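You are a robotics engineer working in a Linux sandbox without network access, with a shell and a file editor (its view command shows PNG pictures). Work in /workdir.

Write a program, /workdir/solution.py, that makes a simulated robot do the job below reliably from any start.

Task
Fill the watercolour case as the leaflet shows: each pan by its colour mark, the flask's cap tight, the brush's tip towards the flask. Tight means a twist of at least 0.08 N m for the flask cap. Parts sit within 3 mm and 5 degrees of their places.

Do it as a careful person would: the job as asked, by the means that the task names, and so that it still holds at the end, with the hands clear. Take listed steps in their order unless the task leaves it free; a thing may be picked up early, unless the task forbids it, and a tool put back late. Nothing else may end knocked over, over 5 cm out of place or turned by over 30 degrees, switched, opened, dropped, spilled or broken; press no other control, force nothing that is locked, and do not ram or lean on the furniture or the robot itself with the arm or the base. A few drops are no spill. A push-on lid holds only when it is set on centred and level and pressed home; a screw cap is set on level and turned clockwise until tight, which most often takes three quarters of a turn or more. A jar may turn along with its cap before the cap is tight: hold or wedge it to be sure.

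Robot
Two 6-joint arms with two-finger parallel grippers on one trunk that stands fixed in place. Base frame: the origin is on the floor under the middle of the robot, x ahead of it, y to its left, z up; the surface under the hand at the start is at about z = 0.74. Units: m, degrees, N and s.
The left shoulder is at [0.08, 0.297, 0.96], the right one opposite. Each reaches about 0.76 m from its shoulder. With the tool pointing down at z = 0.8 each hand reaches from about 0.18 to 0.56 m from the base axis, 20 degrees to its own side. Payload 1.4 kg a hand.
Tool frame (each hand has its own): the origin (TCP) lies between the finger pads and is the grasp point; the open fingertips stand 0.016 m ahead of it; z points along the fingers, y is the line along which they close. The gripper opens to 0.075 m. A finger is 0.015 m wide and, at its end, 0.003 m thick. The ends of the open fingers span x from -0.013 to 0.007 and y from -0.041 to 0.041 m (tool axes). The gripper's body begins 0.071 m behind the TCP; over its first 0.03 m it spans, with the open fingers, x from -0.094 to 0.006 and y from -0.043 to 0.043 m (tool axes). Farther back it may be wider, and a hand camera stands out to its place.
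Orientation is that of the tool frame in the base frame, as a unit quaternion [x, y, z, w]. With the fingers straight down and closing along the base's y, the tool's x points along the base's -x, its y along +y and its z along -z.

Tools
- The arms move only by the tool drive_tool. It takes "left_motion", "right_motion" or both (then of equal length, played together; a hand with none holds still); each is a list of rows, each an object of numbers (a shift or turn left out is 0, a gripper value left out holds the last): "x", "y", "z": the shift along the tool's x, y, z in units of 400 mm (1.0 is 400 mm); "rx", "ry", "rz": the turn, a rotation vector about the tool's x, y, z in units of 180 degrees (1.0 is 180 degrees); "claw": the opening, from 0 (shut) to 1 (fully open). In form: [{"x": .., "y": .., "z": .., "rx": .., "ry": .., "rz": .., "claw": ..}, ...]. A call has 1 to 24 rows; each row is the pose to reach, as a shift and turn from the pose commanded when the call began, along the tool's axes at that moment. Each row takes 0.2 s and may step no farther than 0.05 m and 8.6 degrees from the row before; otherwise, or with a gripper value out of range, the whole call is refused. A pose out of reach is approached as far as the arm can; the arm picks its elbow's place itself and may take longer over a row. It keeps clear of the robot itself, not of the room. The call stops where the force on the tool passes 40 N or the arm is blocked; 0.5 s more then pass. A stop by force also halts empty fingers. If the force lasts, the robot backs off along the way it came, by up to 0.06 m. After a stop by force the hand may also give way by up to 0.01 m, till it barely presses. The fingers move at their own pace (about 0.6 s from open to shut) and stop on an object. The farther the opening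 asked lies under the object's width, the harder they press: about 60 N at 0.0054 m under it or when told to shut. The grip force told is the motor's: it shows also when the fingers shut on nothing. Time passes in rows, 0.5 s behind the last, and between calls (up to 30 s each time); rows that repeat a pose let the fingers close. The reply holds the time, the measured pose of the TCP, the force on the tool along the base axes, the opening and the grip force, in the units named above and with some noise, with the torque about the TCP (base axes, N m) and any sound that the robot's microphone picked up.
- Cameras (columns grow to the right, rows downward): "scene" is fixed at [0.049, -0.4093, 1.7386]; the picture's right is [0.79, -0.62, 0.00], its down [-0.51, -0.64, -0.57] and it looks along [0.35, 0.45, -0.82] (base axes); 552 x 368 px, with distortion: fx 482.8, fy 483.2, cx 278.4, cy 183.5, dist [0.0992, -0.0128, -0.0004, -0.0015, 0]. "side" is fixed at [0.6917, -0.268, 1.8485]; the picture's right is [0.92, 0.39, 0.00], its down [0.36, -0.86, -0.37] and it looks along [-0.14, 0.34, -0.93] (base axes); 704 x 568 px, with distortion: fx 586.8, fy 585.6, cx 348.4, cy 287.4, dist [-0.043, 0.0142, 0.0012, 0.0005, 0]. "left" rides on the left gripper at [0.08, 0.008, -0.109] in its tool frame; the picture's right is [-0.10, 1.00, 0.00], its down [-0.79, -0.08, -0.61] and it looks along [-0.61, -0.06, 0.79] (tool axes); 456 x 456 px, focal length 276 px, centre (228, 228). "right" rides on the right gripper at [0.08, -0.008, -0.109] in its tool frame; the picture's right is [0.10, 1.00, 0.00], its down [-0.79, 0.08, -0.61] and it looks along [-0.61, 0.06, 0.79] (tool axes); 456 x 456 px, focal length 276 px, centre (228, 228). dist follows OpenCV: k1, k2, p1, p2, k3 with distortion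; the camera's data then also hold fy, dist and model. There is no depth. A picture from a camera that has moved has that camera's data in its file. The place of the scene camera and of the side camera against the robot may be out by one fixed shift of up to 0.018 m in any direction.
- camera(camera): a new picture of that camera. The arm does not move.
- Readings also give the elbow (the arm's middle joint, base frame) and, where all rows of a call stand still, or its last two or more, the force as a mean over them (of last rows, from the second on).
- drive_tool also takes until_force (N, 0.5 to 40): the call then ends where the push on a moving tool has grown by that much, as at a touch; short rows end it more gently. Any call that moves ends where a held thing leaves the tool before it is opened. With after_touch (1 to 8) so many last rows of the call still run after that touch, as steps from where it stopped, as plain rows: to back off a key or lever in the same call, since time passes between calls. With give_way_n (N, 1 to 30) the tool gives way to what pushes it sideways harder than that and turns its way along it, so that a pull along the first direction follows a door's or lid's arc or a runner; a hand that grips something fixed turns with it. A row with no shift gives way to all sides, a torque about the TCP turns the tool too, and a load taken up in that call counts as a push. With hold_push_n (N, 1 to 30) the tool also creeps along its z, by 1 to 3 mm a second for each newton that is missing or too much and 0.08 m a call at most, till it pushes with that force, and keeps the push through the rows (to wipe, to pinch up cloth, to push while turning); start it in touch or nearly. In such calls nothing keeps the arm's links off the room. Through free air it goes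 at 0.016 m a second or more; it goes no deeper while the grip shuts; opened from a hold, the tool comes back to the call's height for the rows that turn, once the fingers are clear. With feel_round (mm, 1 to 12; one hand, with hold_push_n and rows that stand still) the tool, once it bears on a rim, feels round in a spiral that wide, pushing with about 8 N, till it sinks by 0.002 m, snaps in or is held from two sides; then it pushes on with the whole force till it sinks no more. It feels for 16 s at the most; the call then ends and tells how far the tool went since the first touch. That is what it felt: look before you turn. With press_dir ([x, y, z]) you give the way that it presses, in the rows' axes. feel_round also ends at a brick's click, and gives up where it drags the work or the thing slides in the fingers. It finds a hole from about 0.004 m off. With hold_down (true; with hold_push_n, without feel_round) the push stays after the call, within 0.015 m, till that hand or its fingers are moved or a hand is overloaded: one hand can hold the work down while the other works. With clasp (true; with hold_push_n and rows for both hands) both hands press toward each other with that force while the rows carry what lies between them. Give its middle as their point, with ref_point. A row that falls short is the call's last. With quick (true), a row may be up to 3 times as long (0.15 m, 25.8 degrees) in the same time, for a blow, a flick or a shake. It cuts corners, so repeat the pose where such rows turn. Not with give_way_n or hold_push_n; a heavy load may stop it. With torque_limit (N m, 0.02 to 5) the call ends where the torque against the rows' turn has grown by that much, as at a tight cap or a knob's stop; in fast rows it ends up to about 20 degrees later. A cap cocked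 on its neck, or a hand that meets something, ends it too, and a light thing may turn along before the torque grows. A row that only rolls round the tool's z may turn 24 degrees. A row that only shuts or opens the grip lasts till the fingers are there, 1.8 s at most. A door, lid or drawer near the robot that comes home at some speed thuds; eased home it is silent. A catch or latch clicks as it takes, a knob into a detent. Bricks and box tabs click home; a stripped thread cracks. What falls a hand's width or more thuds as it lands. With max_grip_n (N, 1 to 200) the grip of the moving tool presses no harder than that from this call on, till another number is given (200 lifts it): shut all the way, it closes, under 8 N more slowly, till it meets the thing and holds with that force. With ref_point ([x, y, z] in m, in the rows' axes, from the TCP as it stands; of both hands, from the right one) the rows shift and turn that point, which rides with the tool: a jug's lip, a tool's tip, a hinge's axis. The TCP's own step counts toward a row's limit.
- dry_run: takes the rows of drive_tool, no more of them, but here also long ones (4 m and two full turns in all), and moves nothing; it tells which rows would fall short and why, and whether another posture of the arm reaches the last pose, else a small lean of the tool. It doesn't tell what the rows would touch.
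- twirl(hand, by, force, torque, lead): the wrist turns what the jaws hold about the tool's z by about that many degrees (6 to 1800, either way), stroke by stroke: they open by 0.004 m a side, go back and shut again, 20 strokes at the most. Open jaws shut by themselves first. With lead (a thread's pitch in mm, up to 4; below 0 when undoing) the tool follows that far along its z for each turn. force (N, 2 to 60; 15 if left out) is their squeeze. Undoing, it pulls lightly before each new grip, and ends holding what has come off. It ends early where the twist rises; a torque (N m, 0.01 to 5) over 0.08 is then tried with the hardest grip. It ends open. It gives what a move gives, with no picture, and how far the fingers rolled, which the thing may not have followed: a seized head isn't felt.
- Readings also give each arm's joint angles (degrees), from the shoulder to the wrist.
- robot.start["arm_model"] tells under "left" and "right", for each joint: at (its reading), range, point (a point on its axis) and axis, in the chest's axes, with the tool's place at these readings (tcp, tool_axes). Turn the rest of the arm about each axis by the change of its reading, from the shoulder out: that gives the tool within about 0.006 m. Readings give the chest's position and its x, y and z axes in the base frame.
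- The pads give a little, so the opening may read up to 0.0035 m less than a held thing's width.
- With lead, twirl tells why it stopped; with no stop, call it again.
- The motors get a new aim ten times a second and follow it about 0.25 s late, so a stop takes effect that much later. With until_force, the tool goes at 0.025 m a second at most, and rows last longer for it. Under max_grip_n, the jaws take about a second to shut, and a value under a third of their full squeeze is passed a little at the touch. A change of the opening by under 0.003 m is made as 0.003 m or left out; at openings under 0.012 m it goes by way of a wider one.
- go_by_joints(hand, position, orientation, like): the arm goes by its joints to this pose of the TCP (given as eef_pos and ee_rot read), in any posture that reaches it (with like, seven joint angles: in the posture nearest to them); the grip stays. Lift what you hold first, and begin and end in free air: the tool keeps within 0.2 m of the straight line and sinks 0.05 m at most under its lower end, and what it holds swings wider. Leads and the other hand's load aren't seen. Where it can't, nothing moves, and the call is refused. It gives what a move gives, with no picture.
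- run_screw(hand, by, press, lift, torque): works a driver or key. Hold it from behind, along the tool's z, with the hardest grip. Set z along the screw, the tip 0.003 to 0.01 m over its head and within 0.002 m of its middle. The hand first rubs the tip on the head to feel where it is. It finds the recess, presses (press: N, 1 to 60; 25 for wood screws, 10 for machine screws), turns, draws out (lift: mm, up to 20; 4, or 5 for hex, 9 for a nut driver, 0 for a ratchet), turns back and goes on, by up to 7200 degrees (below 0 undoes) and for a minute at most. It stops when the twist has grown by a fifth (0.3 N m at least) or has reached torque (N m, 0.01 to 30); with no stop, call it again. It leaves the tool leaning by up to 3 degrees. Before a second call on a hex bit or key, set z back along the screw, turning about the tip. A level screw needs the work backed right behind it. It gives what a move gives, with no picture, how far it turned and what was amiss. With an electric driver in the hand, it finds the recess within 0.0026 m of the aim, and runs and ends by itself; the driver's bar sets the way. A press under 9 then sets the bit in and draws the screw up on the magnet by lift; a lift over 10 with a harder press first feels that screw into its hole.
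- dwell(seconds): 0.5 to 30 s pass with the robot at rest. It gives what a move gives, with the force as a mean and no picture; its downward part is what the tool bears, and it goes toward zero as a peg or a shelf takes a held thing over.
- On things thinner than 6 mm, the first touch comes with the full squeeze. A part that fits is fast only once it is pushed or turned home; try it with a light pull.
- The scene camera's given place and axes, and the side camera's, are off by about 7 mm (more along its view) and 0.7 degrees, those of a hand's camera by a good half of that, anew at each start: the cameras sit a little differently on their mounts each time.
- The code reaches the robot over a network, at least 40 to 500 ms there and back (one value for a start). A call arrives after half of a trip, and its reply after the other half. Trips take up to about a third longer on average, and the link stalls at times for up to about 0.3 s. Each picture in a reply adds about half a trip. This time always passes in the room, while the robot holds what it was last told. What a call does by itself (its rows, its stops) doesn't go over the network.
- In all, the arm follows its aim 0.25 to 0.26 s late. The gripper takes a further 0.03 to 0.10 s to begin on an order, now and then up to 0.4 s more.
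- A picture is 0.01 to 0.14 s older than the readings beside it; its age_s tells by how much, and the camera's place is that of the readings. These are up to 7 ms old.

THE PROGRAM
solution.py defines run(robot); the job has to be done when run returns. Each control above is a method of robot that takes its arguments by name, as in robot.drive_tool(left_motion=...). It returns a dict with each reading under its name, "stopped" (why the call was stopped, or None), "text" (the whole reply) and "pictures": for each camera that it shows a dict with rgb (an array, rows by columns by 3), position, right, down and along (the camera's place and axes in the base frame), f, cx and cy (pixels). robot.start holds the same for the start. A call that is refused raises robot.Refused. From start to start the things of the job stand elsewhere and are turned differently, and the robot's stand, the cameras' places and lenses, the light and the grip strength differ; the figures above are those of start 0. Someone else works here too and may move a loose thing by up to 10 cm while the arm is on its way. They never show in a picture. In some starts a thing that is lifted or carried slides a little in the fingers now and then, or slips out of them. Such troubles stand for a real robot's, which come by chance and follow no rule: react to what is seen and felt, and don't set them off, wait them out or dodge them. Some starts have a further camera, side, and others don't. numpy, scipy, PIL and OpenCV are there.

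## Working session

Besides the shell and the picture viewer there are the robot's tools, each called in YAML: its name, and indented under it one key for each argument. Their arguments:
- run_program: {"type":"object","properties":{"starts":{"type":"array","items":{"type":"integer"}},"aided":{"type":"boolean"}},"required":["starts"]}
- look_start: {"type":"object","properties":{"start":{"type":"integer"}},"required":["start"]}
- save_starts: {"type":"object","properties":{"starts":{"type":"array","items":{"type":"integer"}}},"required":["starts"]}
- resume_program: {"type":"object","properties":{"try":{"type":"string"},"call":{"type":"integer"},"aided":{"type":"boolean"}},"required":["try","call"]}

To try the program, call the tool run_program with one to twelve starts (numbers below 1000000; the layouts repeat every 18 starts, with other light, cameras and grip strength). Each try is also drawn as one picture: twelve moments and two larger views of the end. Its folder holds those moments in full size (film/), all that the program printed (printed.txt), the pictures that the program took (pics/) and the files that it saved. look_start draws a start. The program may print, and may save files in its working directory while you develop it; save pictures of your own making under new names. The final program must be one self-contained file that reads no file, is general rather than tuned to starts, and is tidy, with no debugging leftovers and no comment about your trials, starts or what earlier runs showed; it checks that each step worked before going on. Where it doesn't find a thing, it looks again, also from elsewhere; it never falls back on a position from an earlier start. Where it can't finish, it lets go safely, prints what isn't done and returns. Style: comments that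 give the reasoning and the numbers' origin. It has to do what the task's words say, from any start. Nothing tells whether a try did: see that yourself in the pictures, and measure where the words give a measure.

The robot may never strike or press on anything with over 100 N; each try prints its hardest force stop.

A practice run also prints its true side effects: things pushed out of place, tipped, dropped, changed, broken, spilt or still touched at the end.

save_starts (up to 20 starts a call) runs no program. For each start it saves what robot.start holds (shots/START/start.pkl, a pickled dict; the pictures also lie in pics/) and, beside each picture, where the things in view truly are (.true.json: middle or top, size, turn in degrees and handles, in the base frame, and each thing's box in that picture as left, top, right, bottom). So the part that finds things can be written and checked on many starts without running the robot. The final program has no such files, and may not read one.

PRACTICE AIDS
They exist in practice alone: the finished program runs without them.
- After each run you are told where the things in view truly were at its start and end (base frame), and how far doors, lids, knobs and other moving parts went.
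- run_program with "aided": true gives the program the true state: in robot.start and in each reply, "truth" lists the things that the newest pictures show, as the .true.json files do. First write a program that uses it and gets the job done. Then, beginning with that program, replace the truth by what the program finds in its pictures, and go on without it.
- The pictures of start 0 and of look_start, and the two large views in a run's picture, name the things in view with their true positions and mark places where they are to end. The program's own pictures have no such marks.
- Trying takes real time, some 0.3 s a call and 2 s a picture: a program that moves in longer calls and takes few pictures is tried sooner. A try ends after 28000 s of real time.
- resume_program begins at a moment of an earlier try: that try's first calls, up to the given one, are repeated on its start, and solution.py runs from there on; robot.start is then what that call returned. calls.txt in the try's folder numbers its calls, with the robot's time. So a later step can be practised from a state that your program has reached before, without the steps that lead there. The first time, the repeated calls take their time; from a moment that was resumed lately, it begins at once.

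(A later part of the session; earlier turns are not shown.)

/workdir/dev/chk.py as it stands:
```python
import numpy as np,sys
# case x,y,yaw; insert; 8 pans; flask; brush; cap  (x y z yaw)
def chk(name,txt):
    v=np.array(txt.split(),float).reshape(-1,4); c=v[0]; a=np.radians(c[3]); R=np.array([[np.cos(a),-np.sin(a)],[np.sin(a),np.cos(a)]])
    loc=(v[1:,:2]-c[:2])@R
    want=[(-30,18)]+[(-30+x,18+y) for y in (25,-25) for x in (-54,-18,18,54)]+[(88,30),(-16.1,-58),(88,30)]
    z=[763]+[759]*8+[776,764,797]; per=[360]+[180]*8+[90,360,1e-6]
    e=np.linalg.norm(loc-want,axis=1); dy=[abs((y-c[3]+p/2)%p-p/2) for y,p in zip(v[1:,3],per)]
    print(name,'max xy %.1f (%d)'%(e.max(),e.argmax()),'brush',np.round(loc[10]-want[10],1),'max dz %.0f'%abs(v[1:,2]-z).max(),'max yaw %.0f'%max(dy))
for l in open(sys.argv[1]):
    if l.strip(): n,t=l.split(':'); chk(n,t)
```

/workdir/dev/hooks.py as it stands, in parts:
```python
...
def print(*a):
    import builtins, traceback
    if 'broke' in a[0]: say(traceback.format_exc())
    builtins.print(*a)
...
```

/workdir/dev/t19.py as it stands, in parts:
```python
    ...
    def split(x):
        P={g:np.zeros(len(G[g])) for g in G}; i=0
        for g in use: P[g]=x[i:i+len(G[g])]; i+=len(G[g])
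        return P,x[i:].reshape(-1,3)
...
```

View /workdir/runs/066_start183/film.png

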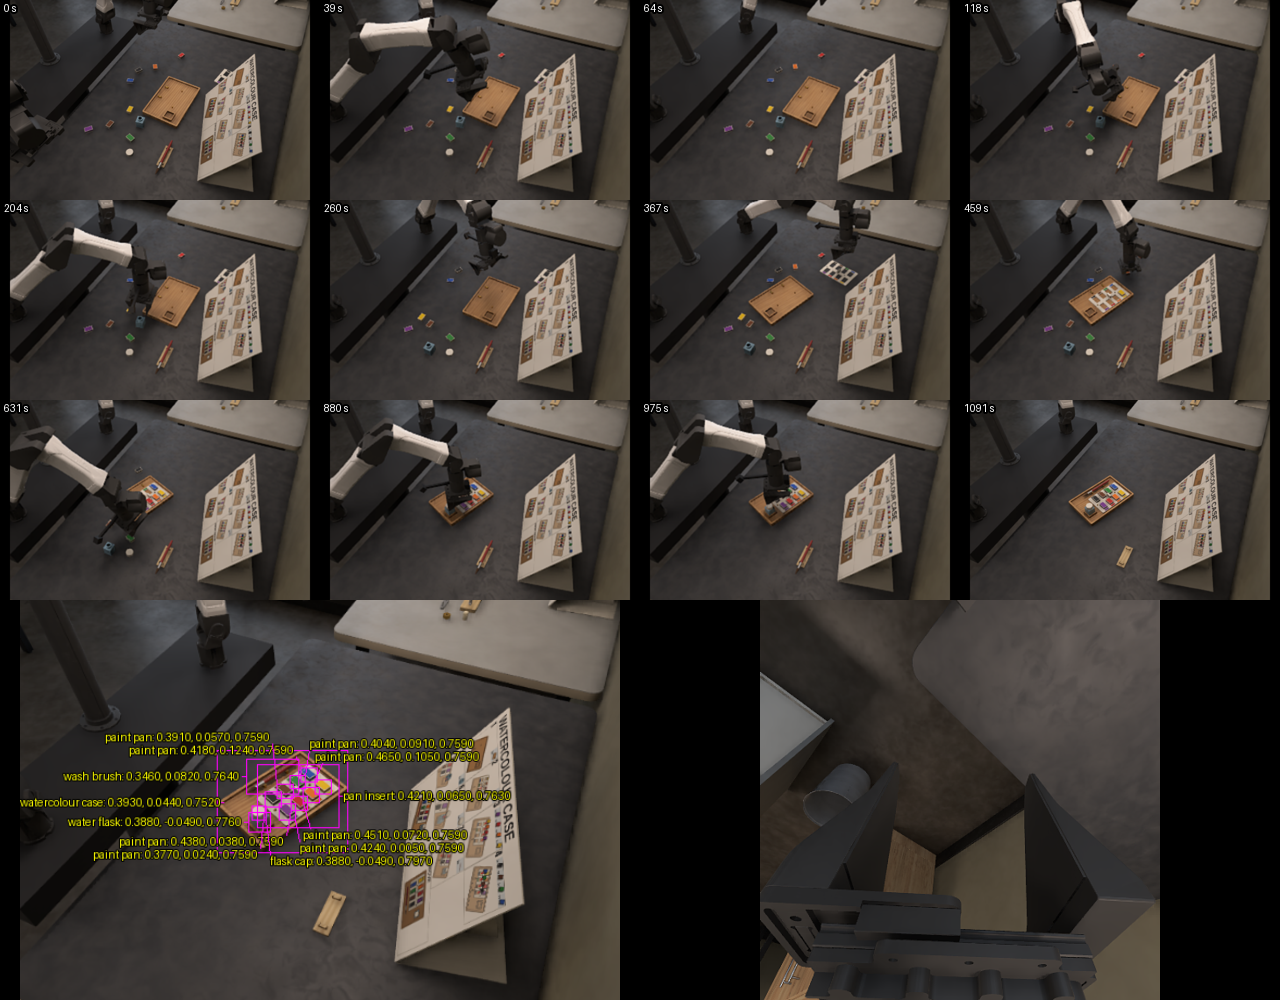

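run_program:
  starts: [186,187,188,189,190,191]

```text
start 186: the program ran to its end; ended at 967 s after 465 calls; force stops 0; side effects: none; picture: runs/067_start186/film.png
truly, at the start (base frame, m): watercolour case middle [0.642, 0.05, 0.752], turned 161.0 degrees; pan insert middle [0.637, 0.35, 0.751], turned 110.0 degrees; paint pan middle [0.346, -0.111, 0.747], turned 44.0 degrees; paint pan middle [0.352, 0.223, 0.747], turned -86.0 degrees; paint pan middle [0.462, 0.476, 0.747], turned 97.0 degrees; paint pan middle [0.521, -0.241, 0.747], turned -132.0 degrees; paint pan middle [0.443, 0.164, 0.747], turned -164.0 degrees; paint pan middle [0.433, 0.037, 0.747], turned -1.0 degrees; paint pan middle [0.324, -0.192, 0.747], turned -2.0 degrees; paint pan middle [0.342, 0.298, 0.747], turned -121.0 degrees; water flask middle [0.489, -0.109, 0.764], turned 150.0 degrees; wash brush middle [0.633, -0.239, 0.757], turned -73.0 degrees; flask cap middle [0.421, -0.176, 0.747], turned -55.0 degrees; brush rest middle [0.631, -0.231, 0.748], turned -73.0 degrees
truly, at the end (base frame, m): watercolour case middle [0.362, 0.042, 0.752], turned -178.0 degrees; pan insert middle [0.393, 0.025, 0.763], turned -178.0 degrees; paint pan middle [0.448, 0.002, 0.759], turned -178.0 degrees; paint pan middle [0.412, 0.001, 0.759], turned -178.0 degrees; paint pan middle [0.376, -0.001, 0.759], turned 2.0 degrees; paint pan middle [0.34, -0.002, 0.759], turned 2.0 degrees; paint pan middle [0.446, 0.052, 0.759], turned -178.0 degrees; paint pan middle [0.41, 0.05, 0.759], turned 2.0 degrees; paint pan middle [0.374, 0.049, 0.759], turned 2.0 degrees; paint pan middle [0.338, 0.048, 0.759], turned -178.0 degrees; water flask middle [0.276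, 0.008, 0.776], turned -89.0 degrees; wash brush middle [0.375, 0.1, 0.764], turned -178.0 degrees; flask cap middle [0.276, 0.008, 0.797], turned 67.0 degrees
The case is filled.

start 187: the program ran to its end; ended at 1025 s after 444 calls; force stops 0; side effects: none; picture: runs/067_start187/film.png
truly, at the start (base frame, m): watercolour case middle [0.605, 0.009, 0.752], turned 163.0 degrees; pan insert middle [0.679, 0.322, 0.751], turned 92.0 degrees; paint pan middle [0.354, -0.092, 0.747], turned -130.0 degrees; paint pan middle [0.42, 0.178, 0.747], turned 45.0 degrees; paint pan middle [0.332, 0.251, 0.747], turned -71.0 degrees; paint pan middle [0.421, -0.246, 0.747], turned 171.0 degrees; paint pan middle [0.49, 0.176, 0.747], turned 9.0 degrees; paint pan middle [0.427, -0.09, 0.747], turned 90.0 degrees; paint pan middle [0.36, -0.225, 0.747], turned 143.0 degrees; paint pan middle [0.454, 0.282, 0.747], turned -77.0 degrees; water flask middle [0.541, -0.161, 0.764], turned 57.0 degrees; wash brush middle [0.659, -0.245, 0.757], turned -92.0 degrees; flask cap middle [0.451, -0.15, 0.747], turned -125.0 degrees
truly, at the end (base frame, m): watercolour case middle [0.39, 0.027, 0.752], turned 168.0 degrees; pan insert middle [0.415, 0.003, 0.763], turned 168.0 degrees; paint pan middle [0.463, -0.033, 0.759], turned -13.0 degrees; paint pan middle [0.427, -0.025, 0.759], turned -12.0 degrees; paint pan middle [0.392, -0.018, 0.759], turned 167.0 degrees; paint pan middle [0.357, -0.011, 0.759], turned 168.0 degrees; paint pan middle [0.473, 0.016, 0.759], turned -11.0 degrees; paint pan middle [0.438, 0.024, 0.759], turned -11.0 degrees; paint pan middle [0.402, 0.031, 0.759], turned 168.0 degrees; paint pan middle [0.367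, 0.038, 0.759], turned 168.0 degrees; water flask middle [0.298, 0.015, 0.776], turned 78.0 degrees; wash brush middle [0.417, 0.081, 0.764], turned 168.0 degrees; flask cap middle [0.298, 0.015, 0.797], turned -79.0 degrees
The case is filled.

start 188: the program ran to its end; ended at 885 s after 451 calls; force stops 0; side effects: none; picture: runs/067_start188/film.png
truly, at the start (base frame, m): watercolour case middle [0.471, -0.151, 0.752], turned -86.0 degrees; pan insert middle [0.691, 0.159, 0.751], turned -179.0 degrees; paint pan middle [0.462, -0.419, 0.747], turned -94.0 degrees; paint pan middle [0.289, 0.002, 0.747], turned 130.0 degrees; paint pan middle [0.3, 0.088, 0.747], turned 168.0 degrees; paint pan middle [0.446, -0.574, 0.747], turned 64.0 degrees; paint pan middle [0.388, 0.036, 0.747], turned -1.0 degrees; paint pan middle [0.281, -0.341, 0.747], turned -146.0 degrees; paint pan middle [0.328, -0.428, 0.747], turned 134.0 degrees; paint pan middle [0.502, 0.111, 0.747], turned 136.0 degrees; water flask middle [0.517, -0.325, 0.764], turned -145.0 degrees; wash brush middle [0.59, -0.364, 0.757], turned -90.0 degrees; flask cap middle [0.44, -0.477, 0.747], turned -30.0 degrees; brush rest middle [0.59, -0.356, 0.748], turned -90.0 degrees
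truly, at the end (base frame, m): watercolour case middle [0.471, -0.151, 0.752], turned -86.0 degrees; pan insert middle [0.487, -0.119, 0.763], turned -86.0 degrees; paint pan middle [0.509, -0.064, 0.759], turned -86.0 degrees; paint pan middle [0.511, -0.1, 0.759], turned 94.0 degrees; paint pan middle [0.513, -0.136, 0.759], turned -86.0 degrees; paint pan middle [0.515, -0.172, 0.759], turned 94.0 degrees; paint pan middle [0.459, -0.067, 0.759], turned 93.0 degrees; paint pan middle [0.461, -0.103, 0.759], turned -87.0 degrees; paint pan middle [0.463, -0.138, 0.759], turned 94.0 degrees; paint pan middle [0.465, -0.174, 0.759], turned -86.0 degrees; water flask middle [0.507, -0.236, 0.776], turned -176.0 degrees; wash brush middle [0.412, -0.139, 0.764], turned -87.0 degrees; flask cap middle [0.507, -0.236, 0.797], turned 154.0 degrees
The case is filled.

start 189: the program ran to its end; ended at 856 s after 438 calls; force stops 0; side effects: none; picture: runs/067_start189/film.png
truly, at the start (base frame, m): watercolour case middle [0.6, 0.014, 0.752], turned -19.0 degrees; pan insert middle [0.591, 0.251, 0.751], turned -12.0 degrees; paint pan middle [0.391, -0.184, 0.747], turned -122.0 degrees; paint pan middle [0.345, 0.266, 0.747], turned 86.0 degrees; paint pan middle [0.463, 0.42, 0.747], turned 20.0 degrees; paint pan middle [0.296, -0.289, 0.747], turned -30.0 degrees; paint pan middle [0.404, 0.281, 0.747], turned -16.0 degrees; paint pan middle [0.382, 0.04, 0.747], turned -83.0 degrees; paint pan middle [0.414, -0.245, 0.747], turned -23.0 degrees; paint pan middle [0.348, 0.358, 0.747], turned -5.0 degrees; water flask middle [0.55, -0.147, 0.764], turned 170.0 degrees; wash brush middle [0.663, -0.202, 0.757], turned -119.0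 degrees; flask cap middle [0.538, -0.225, 0.747], turned 153.0 degrees
truly, at the end (base frame, m): watercolour case middle [0.382, 0.04, 0.752], turned -74.0 degrees; pan insert middle [0.392, 0.074, 0.763], turned -74.0 degrees; paint pan middle [0.401, 0.132, 0.759], turned -74.0 degrees; paint pan middle [0.41, 0.098, 0.759], turned 106.0 degrees; paint pan middle [0.42, 0.063, 0.759], turned -74.0 degrees; paint pan middle [0.43, 0.029, 0.759], turned -74.0 degrees; paint pan middle [0.352, 0.119, 0.759], turned -74.0 degrees; paint pan middle [0.362, 0.084, 0.759], turned 106.0 degrees; paint pan middle [0.372, 0.05, 0.759], turned 106.0 degrees; paint pan middle [0.383, 0.016, 0.759], turned -74.0 degrees; water flask middle [0.436, -0.037, 0.776], turned -75.0 degrees; wash brush middle [0.322, 0.04, 0.764], turned -74.0 degrees; flask cap middle [0.436, -0.037, 0.797], turned -12.0 degrees
The case is filled.

start 190: the program ran to its end; ended at 942 s after 442 calls; force stops 0; side effects: none; picture: runs/067_start190/film.png
truly, at the start (base frame, m): watercolour case middle [0.533, -0.101, 0.752], turned -19.0 degrees; pan insert middle [0.599, 0.159, 0.751], turned -108.0 degrees; paint pan middle [0.344, -0.226, 0.747], turned -67.0 degrees; paint pan middle [0.459, 0.122, 0.747], turned -81.0 degrees; paint pan middle [0.323, 0.244, 0.747], turned -74.0 degrees; paint pan middle [0.382, -0.287, 0.747], turned 57.0 degrees; paint pan middle [0.404, 0.092, 0.747], turned -146.0 degrees; paint pan middle [0.441, -0.281, 0.747], turned 32.0 degrees; paint pan middle [0.417, -0.349, 0.747], turned -140.0 degrees; paint pan middle [0.245, 0.094, 0.747], turned 97.0 degrees; water flask middle [0.519, -0.294, 0.764], turned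 -100.0 degrees; wash brush middle [0.595, -0.346, 0.757], turned -113.0 degrees; flask cap middle [0.492, -0.398, 0.747], turned -79.0 degrees; brush rest middle [0.598, -0.339, 0.748], turned -113.0 degrees
truly, at the end (base frame, m): watercolour case middle [0.4, -0.084, 0.752], turned -50.0 degrees; pan insert middle [0.394, -0.049, 0.763], turned -50.0 degrees; paint pan middle [0.378, 0.007, 0.759], turned -50.0 degrees; paint pan middle [0.401, -0.02, 0.759], turned -50.0 degrees; paint pan middle [0.424, -0.048, 0.759], turned -50.0 degrees; paint pan middle [0.448, -0.075, 0.759], turned 130.0 degrees; paint pan middle [0.34, -0.024, 0.759], turned 130.0 degrees; paint pan middle [0.364, -0.052, 0.759], turned 130.0 degrees; paint pan middle [0.386, -0.079, 0.759], turned 130.0 degrees; paint pan middle [0.41, -0.106, 0.759], turned 130.0 degrees; water flask middle [0.479, -0.132, 0.776], turned 129.0 degrees; wash brush middle [0.345, -0.11, 0.764], turned -49.0 degrees; flask cap middle [0.479, -0.132, 0.797], turned 173.0 degrees
The case is filled.

start 191: the program ran to its end; ended at 848 s after 417 calls; force stops 0; side effects: none; picture: runs/067_start191/film.png
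truly, at the start (base frame, m): watercolour case middle [0.601, -0.021, 0.752], turned 147.0 degrees; pan insert middle [0.626, 0.294, 0.751], turned -105.0 degrees; paint pan middle [0.506, -0.268, 0.747], turned 163.0 degrees; paint pan middle [0.411, 0.108, 0.747], turned 59.0 degrees; paint pan middle [0.482, 0.32, 0.747], turned -1.0 degrees; paint pan middle [0.499, -0.389, 0.747], turned -30.0 degrees; paint pan middle [0.49, 0.167, 0.747], turned -59.0 degrees; paint pan middle [0.628, -0.213, 0.747], turned -78.0 degrees; paint pan middle [0.331, -0.203, 0.747], turned -7.0 degrees; paint pan middle [0.333, 0.141, 0.747], turned 118.0 degrees; water flask middle [0.569, -0.264, 0.764], turned 34.0 degrees; wash brush middle [0.668, -0.31, 0.757], turned -126.0 degrees; flask cap middle [0.543, -0.334, 0.747], turned 8.0 degrees
truly, at the end (base frame, m): watercolour case middle [0.367, -0.023, 0.752], turned 173.0 degrees; pan insert middle [0.395, -0.045, 0.763], turned 173.0 degrees; paint pan middle [0.446, -0.076, 0.759], turned 173.0 degrees; paint pan middle [0.41, -0.071, 0.759], turned -7.0 degrees; paint pan middle [0.374, -0.067, 0.759], turned 173.0 degrees; paint pan middle [0.339, -0.063, 0.759], turned -7.0 degrees; paint pan middle [0.451, -0.026, 0.759], turned 173.0 degrees; paint pan middle [0.416, -0.022, 0.759], turned -7.0 degrees; paint pan middle [0.38, -0.019, 0.759], turned -7.0 degrees; paint pan middle [0.344, -0.014, 0.759], turned -7.0 degrees; water flask middle [0.276, -0.043, 0.776], turned 82.0 degrees; wash brush middle [0.391, 0.033, 0.764], turned 174.0 degrees; flask cap middle [0.276, -0.043, 0.797], turned -177.0 degrees
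The case is filled.
```

```bash
cd /workdir; cat > dev/ends067.txt <<'E'
186: 362 42 752 -178 393 25 763 -178 448 2 759 -178 412 1 759 -178 376 -1 759 2 340 -2 759 2 446 52 759 -178 410 50 759 2 374 49 759 2 338 48 759 -178 276 8 776 -89 375 100 764 -178 276 8 797 67
187: 390 27 752 168 415 3 763 168 463 -33 759 -13 427 -25 759 -12 392 -18 759 167 357 -11 759 168 473 16 759 -11 438 24 759 -11 402 31 759 168 367 38 759 168 298 15 776 78 417 81 764 168 298 15 797 -79
188: 471 -151 752 -86 487 -119 763 -86 509 -64 759 -86 511 -100 759 94 513 -136 759 -86 515 -172 759 94 459 -67 759 93 461 -103 759 -87 463 -138 759 94 465 -174 759 -86 507 -236 776 -176 412 -139 764 -87 507 -236 797 154
189: 382 40 752 -74 392 74 763 -74 401 132 759 -74 410 98 759 106 420 63 759 -74 430 29 759 -74 352 119 759 -74 362 84 759 106 372 50 759 106 383 16 759 -74 436 -37 776 -75 322 40 764 -74 436 -37 797 -12
190: 400 -84 752 -50 394 -49 763 -50 378 7 759 -50 401 -20 759 -50 424 -48 759 -50 448 -75 759 130 340 -24 759 130 364 -52 759 130 386 -79 759 130 410 -106 759 130 479 -132 776 129 345 -110 764 -49 479 -132 797 173
191: 367 -23 752 173 395 -45 763 173 446 -76 759 173 410 -71 759 -7 374 -67 759 173 339 -63 759 -7 451 -26 759 173 416 -22 759 -7 380 -19 759 -7 344 -14 759 -7 276 -43 776 82 391 33 764 174 276 -43 797 -177
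E
python dev/chk.py dev/ends067.txt; ls runs/067_start187/pics | tail -8; python - <<'E'
import glob,cv2,numpy as np
ims=[]
for r in sorted(glob.glob('/workdir/runs/06[67]_*')):
    fs=sorted(glob.glob(r+'/pics/*.png'))
    best=fs[-1]
    im=cv2.imread(best)[:300]; im=np.clip(im*1.3,0,255).astype(np.uint8)
    cv2.putText(im,r[-3:]+' '+best.split('/')[-1],(4,16),0,.5,(0,255,255),1); ims.append(im)
cv2.imwrite('/workdir/dev/v.png',np.vstack([np.hstack(ims[k:k+4]) for k in range(0,12,4)]))
E
```

```text
186 max xy 1.3 (9) brush [1.1 0.5] max dz 0 max yaw 1
187 max xy 1.3 (8) brush [ 0.9 -0.4] max dz 0 max yaw 1
188 max xy 1.6 (8) brush [ 0. -0.] max dz 0 max yaw 1
189 max xy 1.5 (8) brush [-0.4  0.3] max dz 0 max yaw 1
190 max xy 1.5 (3) brush [ 0.7 -0.8] max dz 0 max yaw 1
191 max xy 1.5 (7) brush [-0.9 -0.5] max dz 0 max yaw 1
482_right.json
482_right.png
484_right.json
484_right.png
489_right.json
489_right.png
495_left.json
495_left.png
```

View /workdir/dev/v.png

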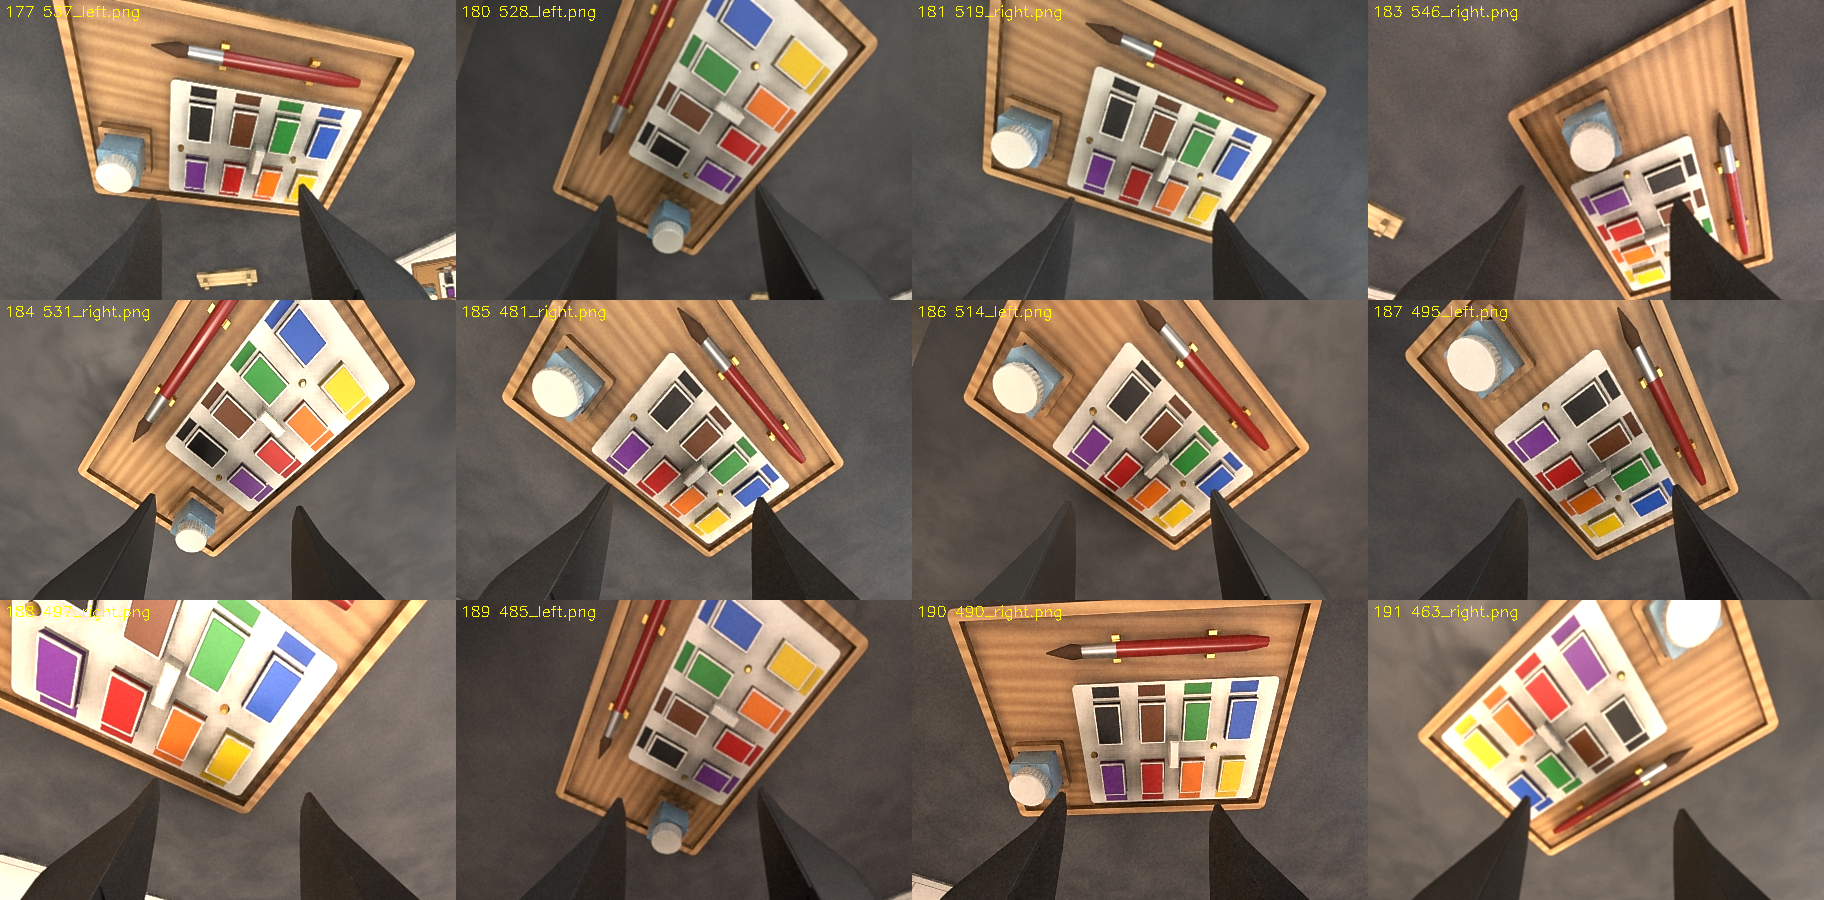

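run_program:
  starts: [192,193,194,196,197,200]

```text
start 192: the program ran to its end; ended at 951 s after 425 calls; force stops 0; side effects: none; picture: runs/068_start192/film.png
truly, at the start (base frame, m): watercolour case middle [0.528, 0.024, 0.752], turned 6.0 degrees; pan insert middle [0.592, 0.222, 0.751], turned 0.0 degrees; paint pan middle [0.541, -0.201, 0.747], turned -59.0 degrees; paint pan middle [0.484, 0.367, 0.747], turned -102.0 degrees; paint pan middle [0.33, 0.382, 0.747], turned -53.0 degrees; paint pan middle [0.441, -0.316, 0.747], turned 160.0 degrees; paint pan middle [0.432, 0.153, 0.747], turned 125.0 degrees; paint pan middle [0.362, -0.142, 0.747], turned -146.0 degrees; paint pan middle [0.413, -0.207, 0.747], turned 110.0 degrees; paint pan middle [0.363, 0.297, 0.747], turned 29.0 degrees; water flask middle [0.493, -0.115, 0.764], turned -83.0 degrees; wash brush middle [0.616, -0.193, 0.757], turned -63.0 degrees; flask cap middle [0.562, -0.307, 0.747], turned -80.0 degrees
truly, at the end (base frame, m): watercolour case middle [0.366, -0.024, 0.752], turned -62.0 degrees; pan insert middle [0.367, 0.011, 0.763], turned -62.0 degrees; paint pan middle [0.365, 0.07, 0.759], turned -62.0 degrees; paint pan middle [0.382, 0.038, 0.759], turned -62.0 degrees; paint pan middle [0.398, 0.007, 0.759], turned -62.0 degrees; paint pan middle [0.415, -0.025, 0.759], turned 118.0 degrees; paint pan middle [0.32, 0.047, 0.759], turned 118.0 degrees; paint pan middle [0.337, 0.015, 0.759], turned -62.0 degrees; paint pan middle [0.354, -0.016, 0.759], turned 118.0 degrees; paint pan middle [0.37, -0.048, 0.759], turned 118.0 degrees; water flask middle [0.434, -0.088, 0.776], turned 27.0 degrees; wash brush middle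 [0.307, -0.037, 0.764], turned -62.0 degrees; flask cap middle [0.434, -0.088, 0.797], turned 129.0 degrees
The case is filled.

start 193: the program ran to its end; ended at 861 s after 452 calls; force stops 0; side effects: none; picture: runs/068_start193/film.png
truly, at the start (base frame, m): watercolour case middle [0.59, -0.098, 0.752], turned 178.0 degrees; pan insert middle [0.639, 0.163, 0.751], turned -85.0 degrees; paint pan middle [0.275, -0.239, 0.747], turned 90.0 degrees; paint pan middle [0.529, 0.045, 0.747], turned -1.0 degrees; paint pan middle [0.301, 0.192, 0.747], turned 30.0 degrees; paint pan middle [0.314, -0.335, 0.747], turned 30.0 degrees; paint pan middle [0.349, -0.028, 0.747], turned -135.0 degrees; paint pan middle [0.537, -0.31, 0.747], turned 51.0 degrees; paint pan middle [0.429, -0.339, 0.747], turned -90.0 degrees; paint pan middle [0.479, 0.249, 0.747], turned 41.0 degrees; water flask middle [0.597, -0.28, 0.764], turned 146.0 degrees; wash brush middle [0.699, -0.281, 0.757], turned -75.0 degrees; flask cap middle [0.441, -0.26, 0.747], turned 115.0 degrees; brush rest middle [0.697, -0.273, 0.748], turned -75.0 degrees
truly, at the end (base frame, m): watercolour case middle [0.363, -0.085, 0.752], turned 175.0 degrees; pan insert middle [0.392, -0.105, 0.763], turned 175.0 degrees; paint pan middle [0.444, -0.134, 0.759], turned 175.0 degrees; paint pan middle [0.408, -0.131, 0.759], turned -5.0 degrees; paint pan middle [0.372, -0.128, 0.759], turned -5.0 degrees; paint pan middle [0.336, -0.125, 0.759], turned 175.0 degrees; paint pan middle [0.448, -0.085, 0.759], turned 175.0 degrees; paint pan middle [0.412, -0.082, 0.759], turned 175.0 degrees; paint pan middle [0.376, -0.078, 0.759], turned -5.0 degrees; paint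 pan middle [0.34, -0.075, 0.759], turned -5.0 degrees; water flask middle [0.273, -0.107, 0.776], turned -97.0 degrees; wash brush middle [0.384, -0.028, 0.764], turned 175.0 degrees; flask cap middle [0.273, -0.107, 0.797], turned -134.0 degrees
The case is filled.

start 194: the program ran to its end; ended at 820 s after 439 calls; force stops 0; side effects: none; picture: runs/068_start194/film.png
truly, at the start (base frame, m): watercolour case middle [0.562, 0.071, 0.752], turned -89.0 degrees; pan insert middle [0.568, 0.425, 0.751], turned -153.0 degrees; paint pan middle [0.447, -0.172, 0.747], turned -77.0 degrees; paint pan middle [0.312, 0.17, 0.747], turned -47.0 degrees; paint pan middle [0.397, 0.34, 0.747], turned 180.0 degrees; paint pan middle [0.582, -0.37, 0.747], turned -93.0 degrees; paint pan middle [0.274, 0.104, 0.747], turned -109.0 degrees; paint pan middle [0.373, -0.033, 0.747], turned -75.0 degrees; paint pan middle [0.448, -0.333, 0.747], turned -43.0 degrees; paint pan middle [0.521, 0.255, 0.747], turned 132.0 degrees; water flask middle [0.514, -0.112, 0.764], turned 125.0 degrees; wash brush middle [0.626, -0.192, 0.757], turned -111.0 degrees; flask cap middle [0.393, -0.139, 0.747], turned -54.0 degrees
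truly, at the end (base frame, m): watercolour case middle [0.4, 0.048, 0.752], turned -136.0 degrees; pan insert middle [0.434, 0.056, 0.763], turned -135.0 degrees; paint pan middle [0.49, 0.076, 0.759], turned -135.0 degrees; paint pan middle [0.464, 0.051, 0.759], turned -136.0 degrees; paint pan middle [0.438, 0.025, 0.759], turned 44.0 degrees; paint pan middle [0.413, 0.0, 0.759], turned -136.0 degrees; paint pan middle [0.455, 0.111, 0.759], turned -135.0 degrees; paint pan middle [0.429, 0.086, 0.759], turned -136.0 degrees; paint pan middle [0.403, 0.061, 0.759], turned 45.0 degrees; paint pan middle [0.378, 0.035, 0.759], turned 45.0 degrees; water flask middle [0.358, -0.035, 0.776], turned 133.0 degrees; wash brush middle [0.371, 0.1, 0.764], turned -135.0 degrees; flask cap middle [0.358, -0.035, 0.797], turned 141.0 degrees
The case is filled.

start 196: the program ran to its end; ended at 1101 s after 570 calls; force stops 0; side effects: none; picture: runs/068_start196/film.png
truly, at the start (base frame, m): watercolour case middle [0.612, -0.115, 0.752], turned -1.0 degrees; pan insert middle [0.631, 0.133, 0.751], turned 7.0 degrees; paint pan middle [0.413, -0.339, 0.747], turned 51.0 degrees; paint pan middle [0.285, 0.05, 0.747], turned 126.0 degrees; paint pan middle [0.405, 0.217, 0.747], turned 107.0 degrees; paint pan middle [0.419, -0.481, 0.747], turned 2.0 degrees; paint pan middle [0.449, 0.124, 0.747], turned 133.0 degrees; paint pan middle [0.401, -0.166, 0.747], turned -104.0 degrees; paint pan middle [0.368, -0.434, 0.747], turned -8.0 degrees; paint pan middle [0.5, 0.184, 0.747], turned -3.0 degrees; water flask middle [0.496, -0.269, 0.764], turned -83.0 degrees; wash brush middle [0.669, -0.31, 0.757], turned -80.0 degrees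; flask cap middle [0.476, -0.412, 0.747], turned -170.0 degrees
truly, at the end (base frame, m): watercolour case middle [0.368, -0.085, 0.752], turned -5.0 degrees; pan insert middle [0.339, -0.064, 0.763], turned -5.0 degrees; paint pan middle [0.288, -0.036, 0.759], turned 175.0 degrees; paint pan middle [0.323, -0.039, 0.759], turned 175.0 degrees; paint pan middle [0.359, -0.041, 0.759], turned 175.0 degrees; paint pan middle [0.395, -0.044, 0.759], turned 175.0 degrees; paint pan middle [0.284, -0.085, 0.759], turned -5.0 degrees; paint pan middle [0.319, -0.088, 0.759], turned 175.0 degrees; paint pan middle [0.355, -0.091, 0.759], turned -5.0 degrees; paint pan middle [0.39, -0.093, 0.759], turned -5.0 degrees; water flask middle [0.458, -0.063, 0.776], turned 83.0 degrees; wash brush middle [0.348, -0.142, 0.764], turned -5.0 degrees; flask cap middle [0.458, -0.063, 0.797], turned 8.0 degrees
The case is filled.

start 197: the program ran to its end; ended at 887 s after 481 calls; force stops 0; side effects: none; picture: runs/068_start197/film.png
truly, at the start (base frame, m): watercolour case middle [0.501, 0.108, 0.752], turned -99.0 degrees; pan insert middle [0.686, 0.134, 0.751], turned 86.0 degrees; paint pan middle [0.356, -0.159, 0.747], turned 123.0 degrees; paint pan middle [0.273, 0.257, 0.747], turned -33.0 degrees; paint pan middle [0.528, 0.356, 0.747], turned 48.0 degrees; paint pan middle [0.303, -0.23, 0.747], turned -103.0 degrees; paint pan middle [0.313, 0.093, 0.747], turned 173.0 degrees; paint pan middle [0.498, -0.164, 0.747], turned -98.0 degrees; paint pan middle [0.568, -0.252, 0.747], turned -85.0 degrees; paint pan middle [0.446, 0.413, 0.747], turned -46.0 degrees; water flask middle [0.528, -0.084, 0.764], turned 173.0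 degrees; wash brush middle [0.688, -0.116, 0.757], turned -112.0 degrees; flask cap middle [0.479, -0.084, 0.747], turned -92.0 degrees
truly, at the end (base frame, m): watercolour case middle [0.364, 0.017, 0.752], turned -97.0 degrees; pan insert middle [0.386, 0.045, 0.763], turned -97.0 degrees; paint pan middle [0.417, 0.095, 0.759], turned -97.0 degrees; paint pan middle [0.412, 0.059, 0.759], turned -97.0 degrees; paint pan middle [0.408, 0.023, 0.759], turned 83.0 degrees; paint pan middle [0.404, -0.012, 0.759], turned -97.0 degrees; paint pan middle [0.367, 0.101, 0.759], turned -97.0 degrees; paint pan middle [0.363, 0.065, 0.759], turned -97.0 degrees; paint pan middle [0.358, 0.03, 0.759], turned -97.0 degrees; paint pan middle [0.355, -0.006, 0.759], turned -97.0 degrees; water flask middle [0.383, -0.074, 0.776], turned -99.0 degrees; wash brush middle [0.308, 0.041, 0.764], turned -97.0 degrees; flask cap middle [0.383, -0.074, 0.797], turned -42.0 degrees
The case is filled.

start 200: the program ran to its end; ended at 1072 s after 476 calls; force stops 0; side effects: none; picture: runs/068_start200/film.png
truly, at the start (base frame, m): watercolour case middle [0.708, -0.102, 0.752], turned 19.0 degrees; pan insert middle [0.726, 0.266, 0.751], turned -176.0 degrees; paint pan middle [0.434, -0.282, 0.747], turned -96.0 degrees; paint pan middle [0.389, -0.007, 0.747], turned 66.0 degrees; paint pan middle [0.562, 0.121, 0.747], turned -52.0 degrees; paint pan middle [0.504, -0.489, 0.747], turned 92.0 degrees; paint pan middle [0.434, -0.117, 0.747], turned 0.0 degrees; paint pan middle [0.514, -0.215, 0.747], turned -25.0 degrees; paint pan middle [0.564, -0.294, 0.747], turned -110.0 degrees; paint pan middle [0.457, 0.125, 0.747],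 turned 175.0 degrees; water flask middle [0.656, -0.284, 0.764], turned 94.0 degrees; wash brush middle [0.77, -0.344, 0.757], turned -116.0 degrees; flask cap middle [0.546, -0.422, 0.747], turned 16.0 degrees
truly, at the end (base frame, m): watercolour case middle [0.369, -0.093, 0.752], turned 65.0 degrees; pan insert middle [0.34, -0.112, 0.763], turned 65.0 degrees; paint pan middle [0.294, -0.151, 0.759], turned -115.0 degrees; paint pan middle [0.309, -0.118, 0.759], turned 65.0 degrees; paint pan middle [0.325, -0.085, 0.759], turned -115.0 degrees; paint pan middle [0.34, -0.053, 0.759], turned 65.0 degrees; paint pan middle [0.339, -0.172, 0.759], turned 65.0 degrees; paint pan middle [0.354, -0.139, 0.759], turned 65.0 degrees; paint pan middle [0.37, -0.107, 0.759], turned -115.0 degrees; paint pan middle [0.385, -0.074, 0.759], turned -115.0 degrees; water flask middle [0.379, 0.0, 0.776], turned 65.0 degrees; wash brush middle [0.415, -0.132, 0.764], turned 64.0 degrees; flask cap middle [0.379, 0.0, 0.797], turned -72.0 degrees
The case is filled.
```

```bash
cd /workdir; for r in runs/06[678]_*; do echo $r $(wc -l < $r/calls.txt) pics $(ls $r/pics/*.png | wc -l) $(awk '{print $4}' $r/calls.txt | sort | uniq -c | tr -s ' \n' ' '); done; awk 'NF>4' runs/06[678]_*/calls.txt | head; head -3 runs/065_start179/calls.txt;  sed -n 168,172p runs/065_start179/calls.txt
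```

```text
runs/066_start177 488 pics 121 117 camera 367 drive_tool 2 dwell 2 go_by_joints
runs/066_start180 481 pics 115 111 camera 364 drive_tool 2 dwell 4 go_by_joints
runs/066_start181 471 pics 115 111 camera 357 drive_tool 2 dwell 1 go_by_joints
runs/066_start183 495 pics 119 115 camera 376 drive_tool 2 dwell 2 go_by_joints
runs/066_start184 484 pics 112 108 camera 371 drive_tool 2 dwell 3 go_by_joints
runs/066_start185 435 pics 106 102 camera 330 drive_tool 2 dwell 1 go_by_joints
runs/067_start186 465 pics 114 110 camera 351 drive_tool 2 dwell 2 go_by_joints
runs/067_start187 444 pics 105 101 camera 337 drive_tool 2 dwell 4 go_by_joints
runs/067_start188 451 pics 102 98 camera 350 drive_tool 2 dwell 1 go_by_joints
runs/067_start189 438 pics 103 99 camera 335 drive_tool 2 dwell 2 go_by_joints
runs/067_start190 442 pics 104 100 camera 339 drive_tool 2 dwell 1 go_by_joints
runs/067_start191 417 pics 104 100 camera 314 drive_tool 2 dwell 1 go_by_joints
runs/068_start192 425 pics 106 102 camera 320 drive_tool 2 dwell 1 go_by_joints
runs/068_start193 452 pics 106 102 camera 347 drive_tool 2 dwell 1 go_by_joints
runs/068_start194 439 pics 109 105 camera 330 drive_tool 2 dwell 2 go_by_joints
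runs/068_start196 570 pics 117 113 camera 454 drive_tool 2 dwell 1 go_by_joints
runs/068_start197 481 pics 117 113 camera 364 drive_tool 2 dwell 2 go_by_joints
runs/068_start200 476 pics 115 111 camera 362 drive_tool 2 dwell 1 go_by_joints
1 1.1 s dwell
2 1.2 s camera
3 2.4 s dwell
168 337.5 s camera
169 339.0 s drive_tool
170 341.4 s drive_tool
171 342.6 s drive_tool
172 343.4 s go_by_joints
```

```bash
cd /workdir; cat > dev/ends068.txt <<'E'
192: 366 -24 752 -62 367 11 763 -62 365 70 759 -62 382 38 759 -62 398 7 759 -62 415 -25 759 118 320 47 759 118 337 15 759 -62 354 -16 759 118 370 -48 759 118 434 -88 776 27 307 -37 764 -62 434 -88 797 129
193: 363 -85 752 175 392 -105 763 175 444 -134 759 175 408 -131 759 -5 372 -128 759 -5 336 -125 759 175 448 -85 759 175 412 -82 759 175 376 -78 759 -5 340 -75 759 -5 273 -107 776 -97 384 -28 764 175 273 -107 797 -134
194: 400 48 752 -136 434 56 763 -135 490 76 759 -135 464 51 759 -136 438 25 759 44 413 0 759 -136 455 111 759 -135 429 86 759 -136 403 61 759 45 378 35 759 45 358 -35 776 133 371 100 764 -135 358 -35 797 141
196: 368 -85 752 -5 339 -64 763 -5 288 -36 759 175 323 -39 759 175 359 -41 759 175 395 -44 759 175 284 -85 759 -5 319 -88 759 175 355 -91 759 -5 390 -93 759 -5 458 -63 776 83 348 -142 764 -5 458 -63 797 8
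197: 364 17 752 -97 386 45 763 -97 417 95 759 -97 412 59 759 -97 408 23 759 83 404 -12 759 -97 367 101 759 -97 363 65 759 -97 358 30 759 -97 355 -6 759 -97 383 -74 776 -99 308 41 764 -97 383 -74 797 -42
200: 369 -93 752 65 340 -112 763 65 294 -151 759 -115 309 -118 759 65 325 -85 759 -115 340 -53 759 65 339 -172 759 65 354 -139 759 65 370 -107 759 -115 385 -74 759 -115 379 0 776 65 415 -132 764 64 379 0 797 -72
E
python dev/chk.py dev/ends068.txt; cat runs/068_start196/pics/$(ls runs/068_start196/pics | sed -n 101p) | head -c 700; echo
python - <<'E'
import glob
for r in sorted(glob.glob('/workdir/runs/06[678]_*')):
    L=[l.split() for l in open(r+'/calls.txt')]
    gj=[int(l[0]) for l in L if l[3]=='go_by_joints']
    cams=[int(l[0]) for l in L if l[3]=='camera']
    long=[(a,b-a) for a,b in zip(cams,cams[1:]) if b-a>14]
    print(r[-3:],len(L),'joints at',gj,'long',long)
E
```

```text
192 max xy 1.2 (8) brush [-0.1 -0.2] max dz 0 max yaw 1
193 max xy 1.6 (1) brush [ 0.1 -0.6] max dz 0 max yaw 2
194 max xy 1.4 (8) brush [0.8 0.4] max dz 0 max yaw 1
196 max xy 1.7 (8) brush [ 1.1 -0.5] max dz 0 max yaw 2
197 max xy 1.0 (10) brush [-0.9 -0.5] max dz 0 max yaw 2
200 max xy 1.2 (6) brush [ 0.2 -0.2] max dz 0 max yaw 1
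{"position": [0.3688, -0.253, 0.9477], "right": [-0.9981, -0.0572, -0.0195], "down": [-0.0565, 0.766, 0.6403], "along": [-0.0217, 0.6403, -0.7678], "f": 276.2, "cx": 228.0, "cy": 228.0, "age_s": 0.019}
177 488 joints at [432, 464] long [(369, 64)]
180 481 joints at [151, 176, 448, 477] long [(383, 66)]
181 471 joints at [451] long [(383, 69)]
183 495 joints at [434, 468] long [(367, 68)]
184 484 joints at [230, 256, 458] long [(378, 81)]
185 435 joints at [414] long [(341, 74)]
186 465 joints at [433, 462] long [(369, 65)]
187 444 joints at [90, 96, 419, 441] long [(353, 67)]
188 451 joints at [423] long [(332, 92)]
189 438 joints at [411, 435] long [(328, 84)]
190 442 joints at [419] long [(351, 69)]
191 417 joints at [396] long [(343, 54)]
192 425 joints at [403] long [(345, 59)]
193 452 joints at [426] long [(361, 66)]
194 439 joints at [415, 436] long [(361, 55)]
196 570 joints at [549] long [(400, 26), (426, 24), (450, 100)]
197 481 joints at [449, 478] long [(389, 61)]
200 476 joints at [447] long [(380, 68)]
```

```bash
cd /workdir; cat > dev/cs.py <<'E'
import glob,sys,cv2,numpy as np
def pics(run):
    r=glob.glob('/workdir/runs/*_start'+run)[-1]
    cams=[int(l.split()[0]) for l in open(r+'/calls.txt') if l.split()[3]=='camera']
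    fs=[f for f in sorted(glob.glob(r+'/pics/*.png')) if not f.split('/')[-1].startswith('000')]
    assert len(fs)==len(cams),(len(fs),len(cams))
    return list(zip(cams,fs))
def sheet(items,cols,scale):
    ims=[]
    for tag,f in items:
        im=cv2.resize(cv2.imread(f)[:300],None,fx=scale,fy=scale,interpolation=cv2.INTER_AREA); im=np.clip(im*1.3,0,255).astype(np.uint8)
        cv2.putText(im,tag,(2,11),0,.38,(0,255,255),1); ims.append(im)
    while len(ims)%cols: ims.append(0*ims[0])
    cv2.imwrite('/workdir/dev/v.png',np.vstack([np.hstack(ims[k:k+cols]) for k in range(0,len(ims),cols)]))
if __name__=='__main__':
    items=[]
    for a in sys.argv[3:]:
        run,lo,hi=a.split(':'); items+=[(f'{run} {c} {f.split("_")[-1][0]}',f) for c,f in pics(run) if int(lo)<=c<=int(hi)]
    sheet(items,int(sys.argv[1]),float(sys.argv[2]))
E
python dev/cs.py 8 0.45 180:130:185 184:212:262 187:80:105 196:385:555
```

```text
(no output)
```

View /workdir/dev/v.png

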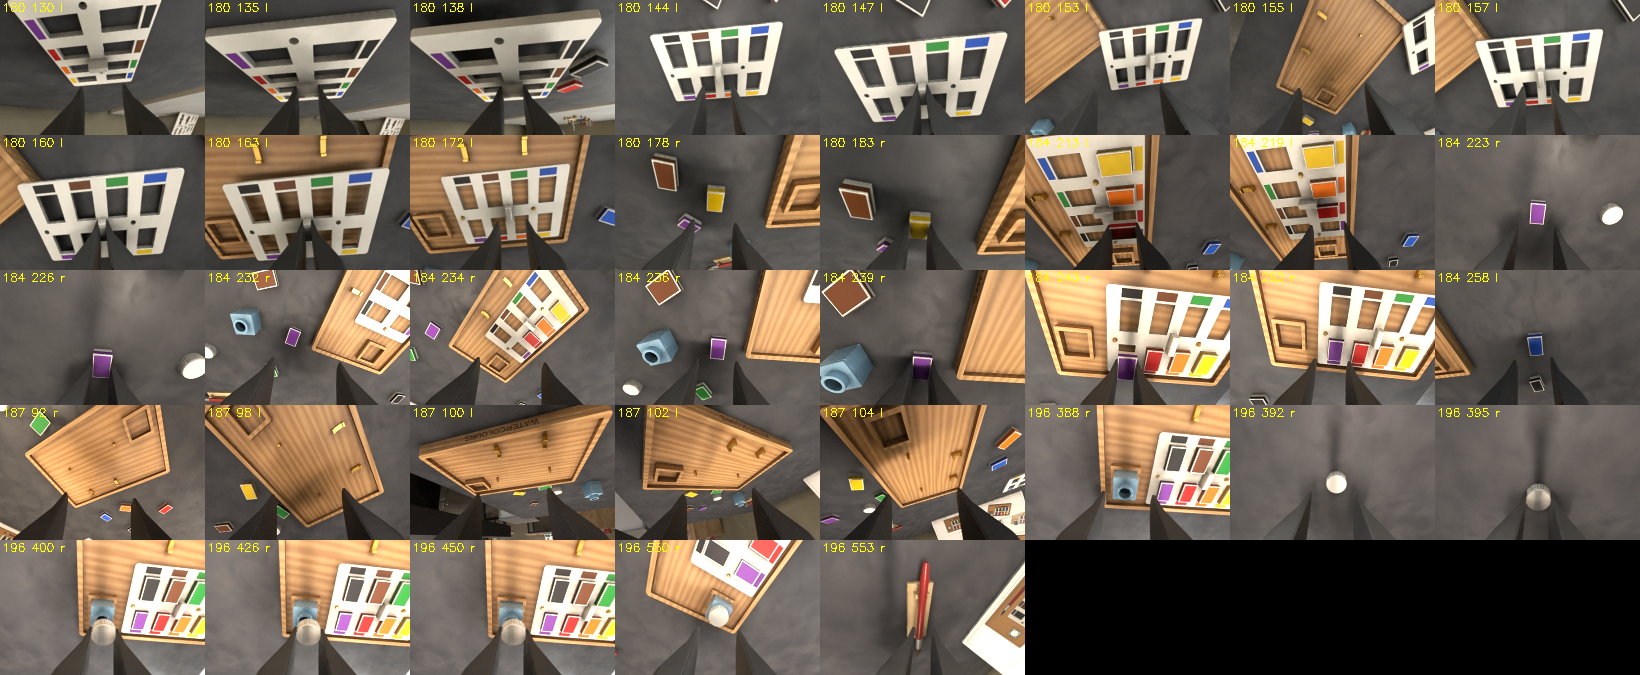

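```bash
cd /workdir; python dev/cs.py 8 0.45 177:432:490 183:434:496 197:449:482
```

```text
(no output)
```

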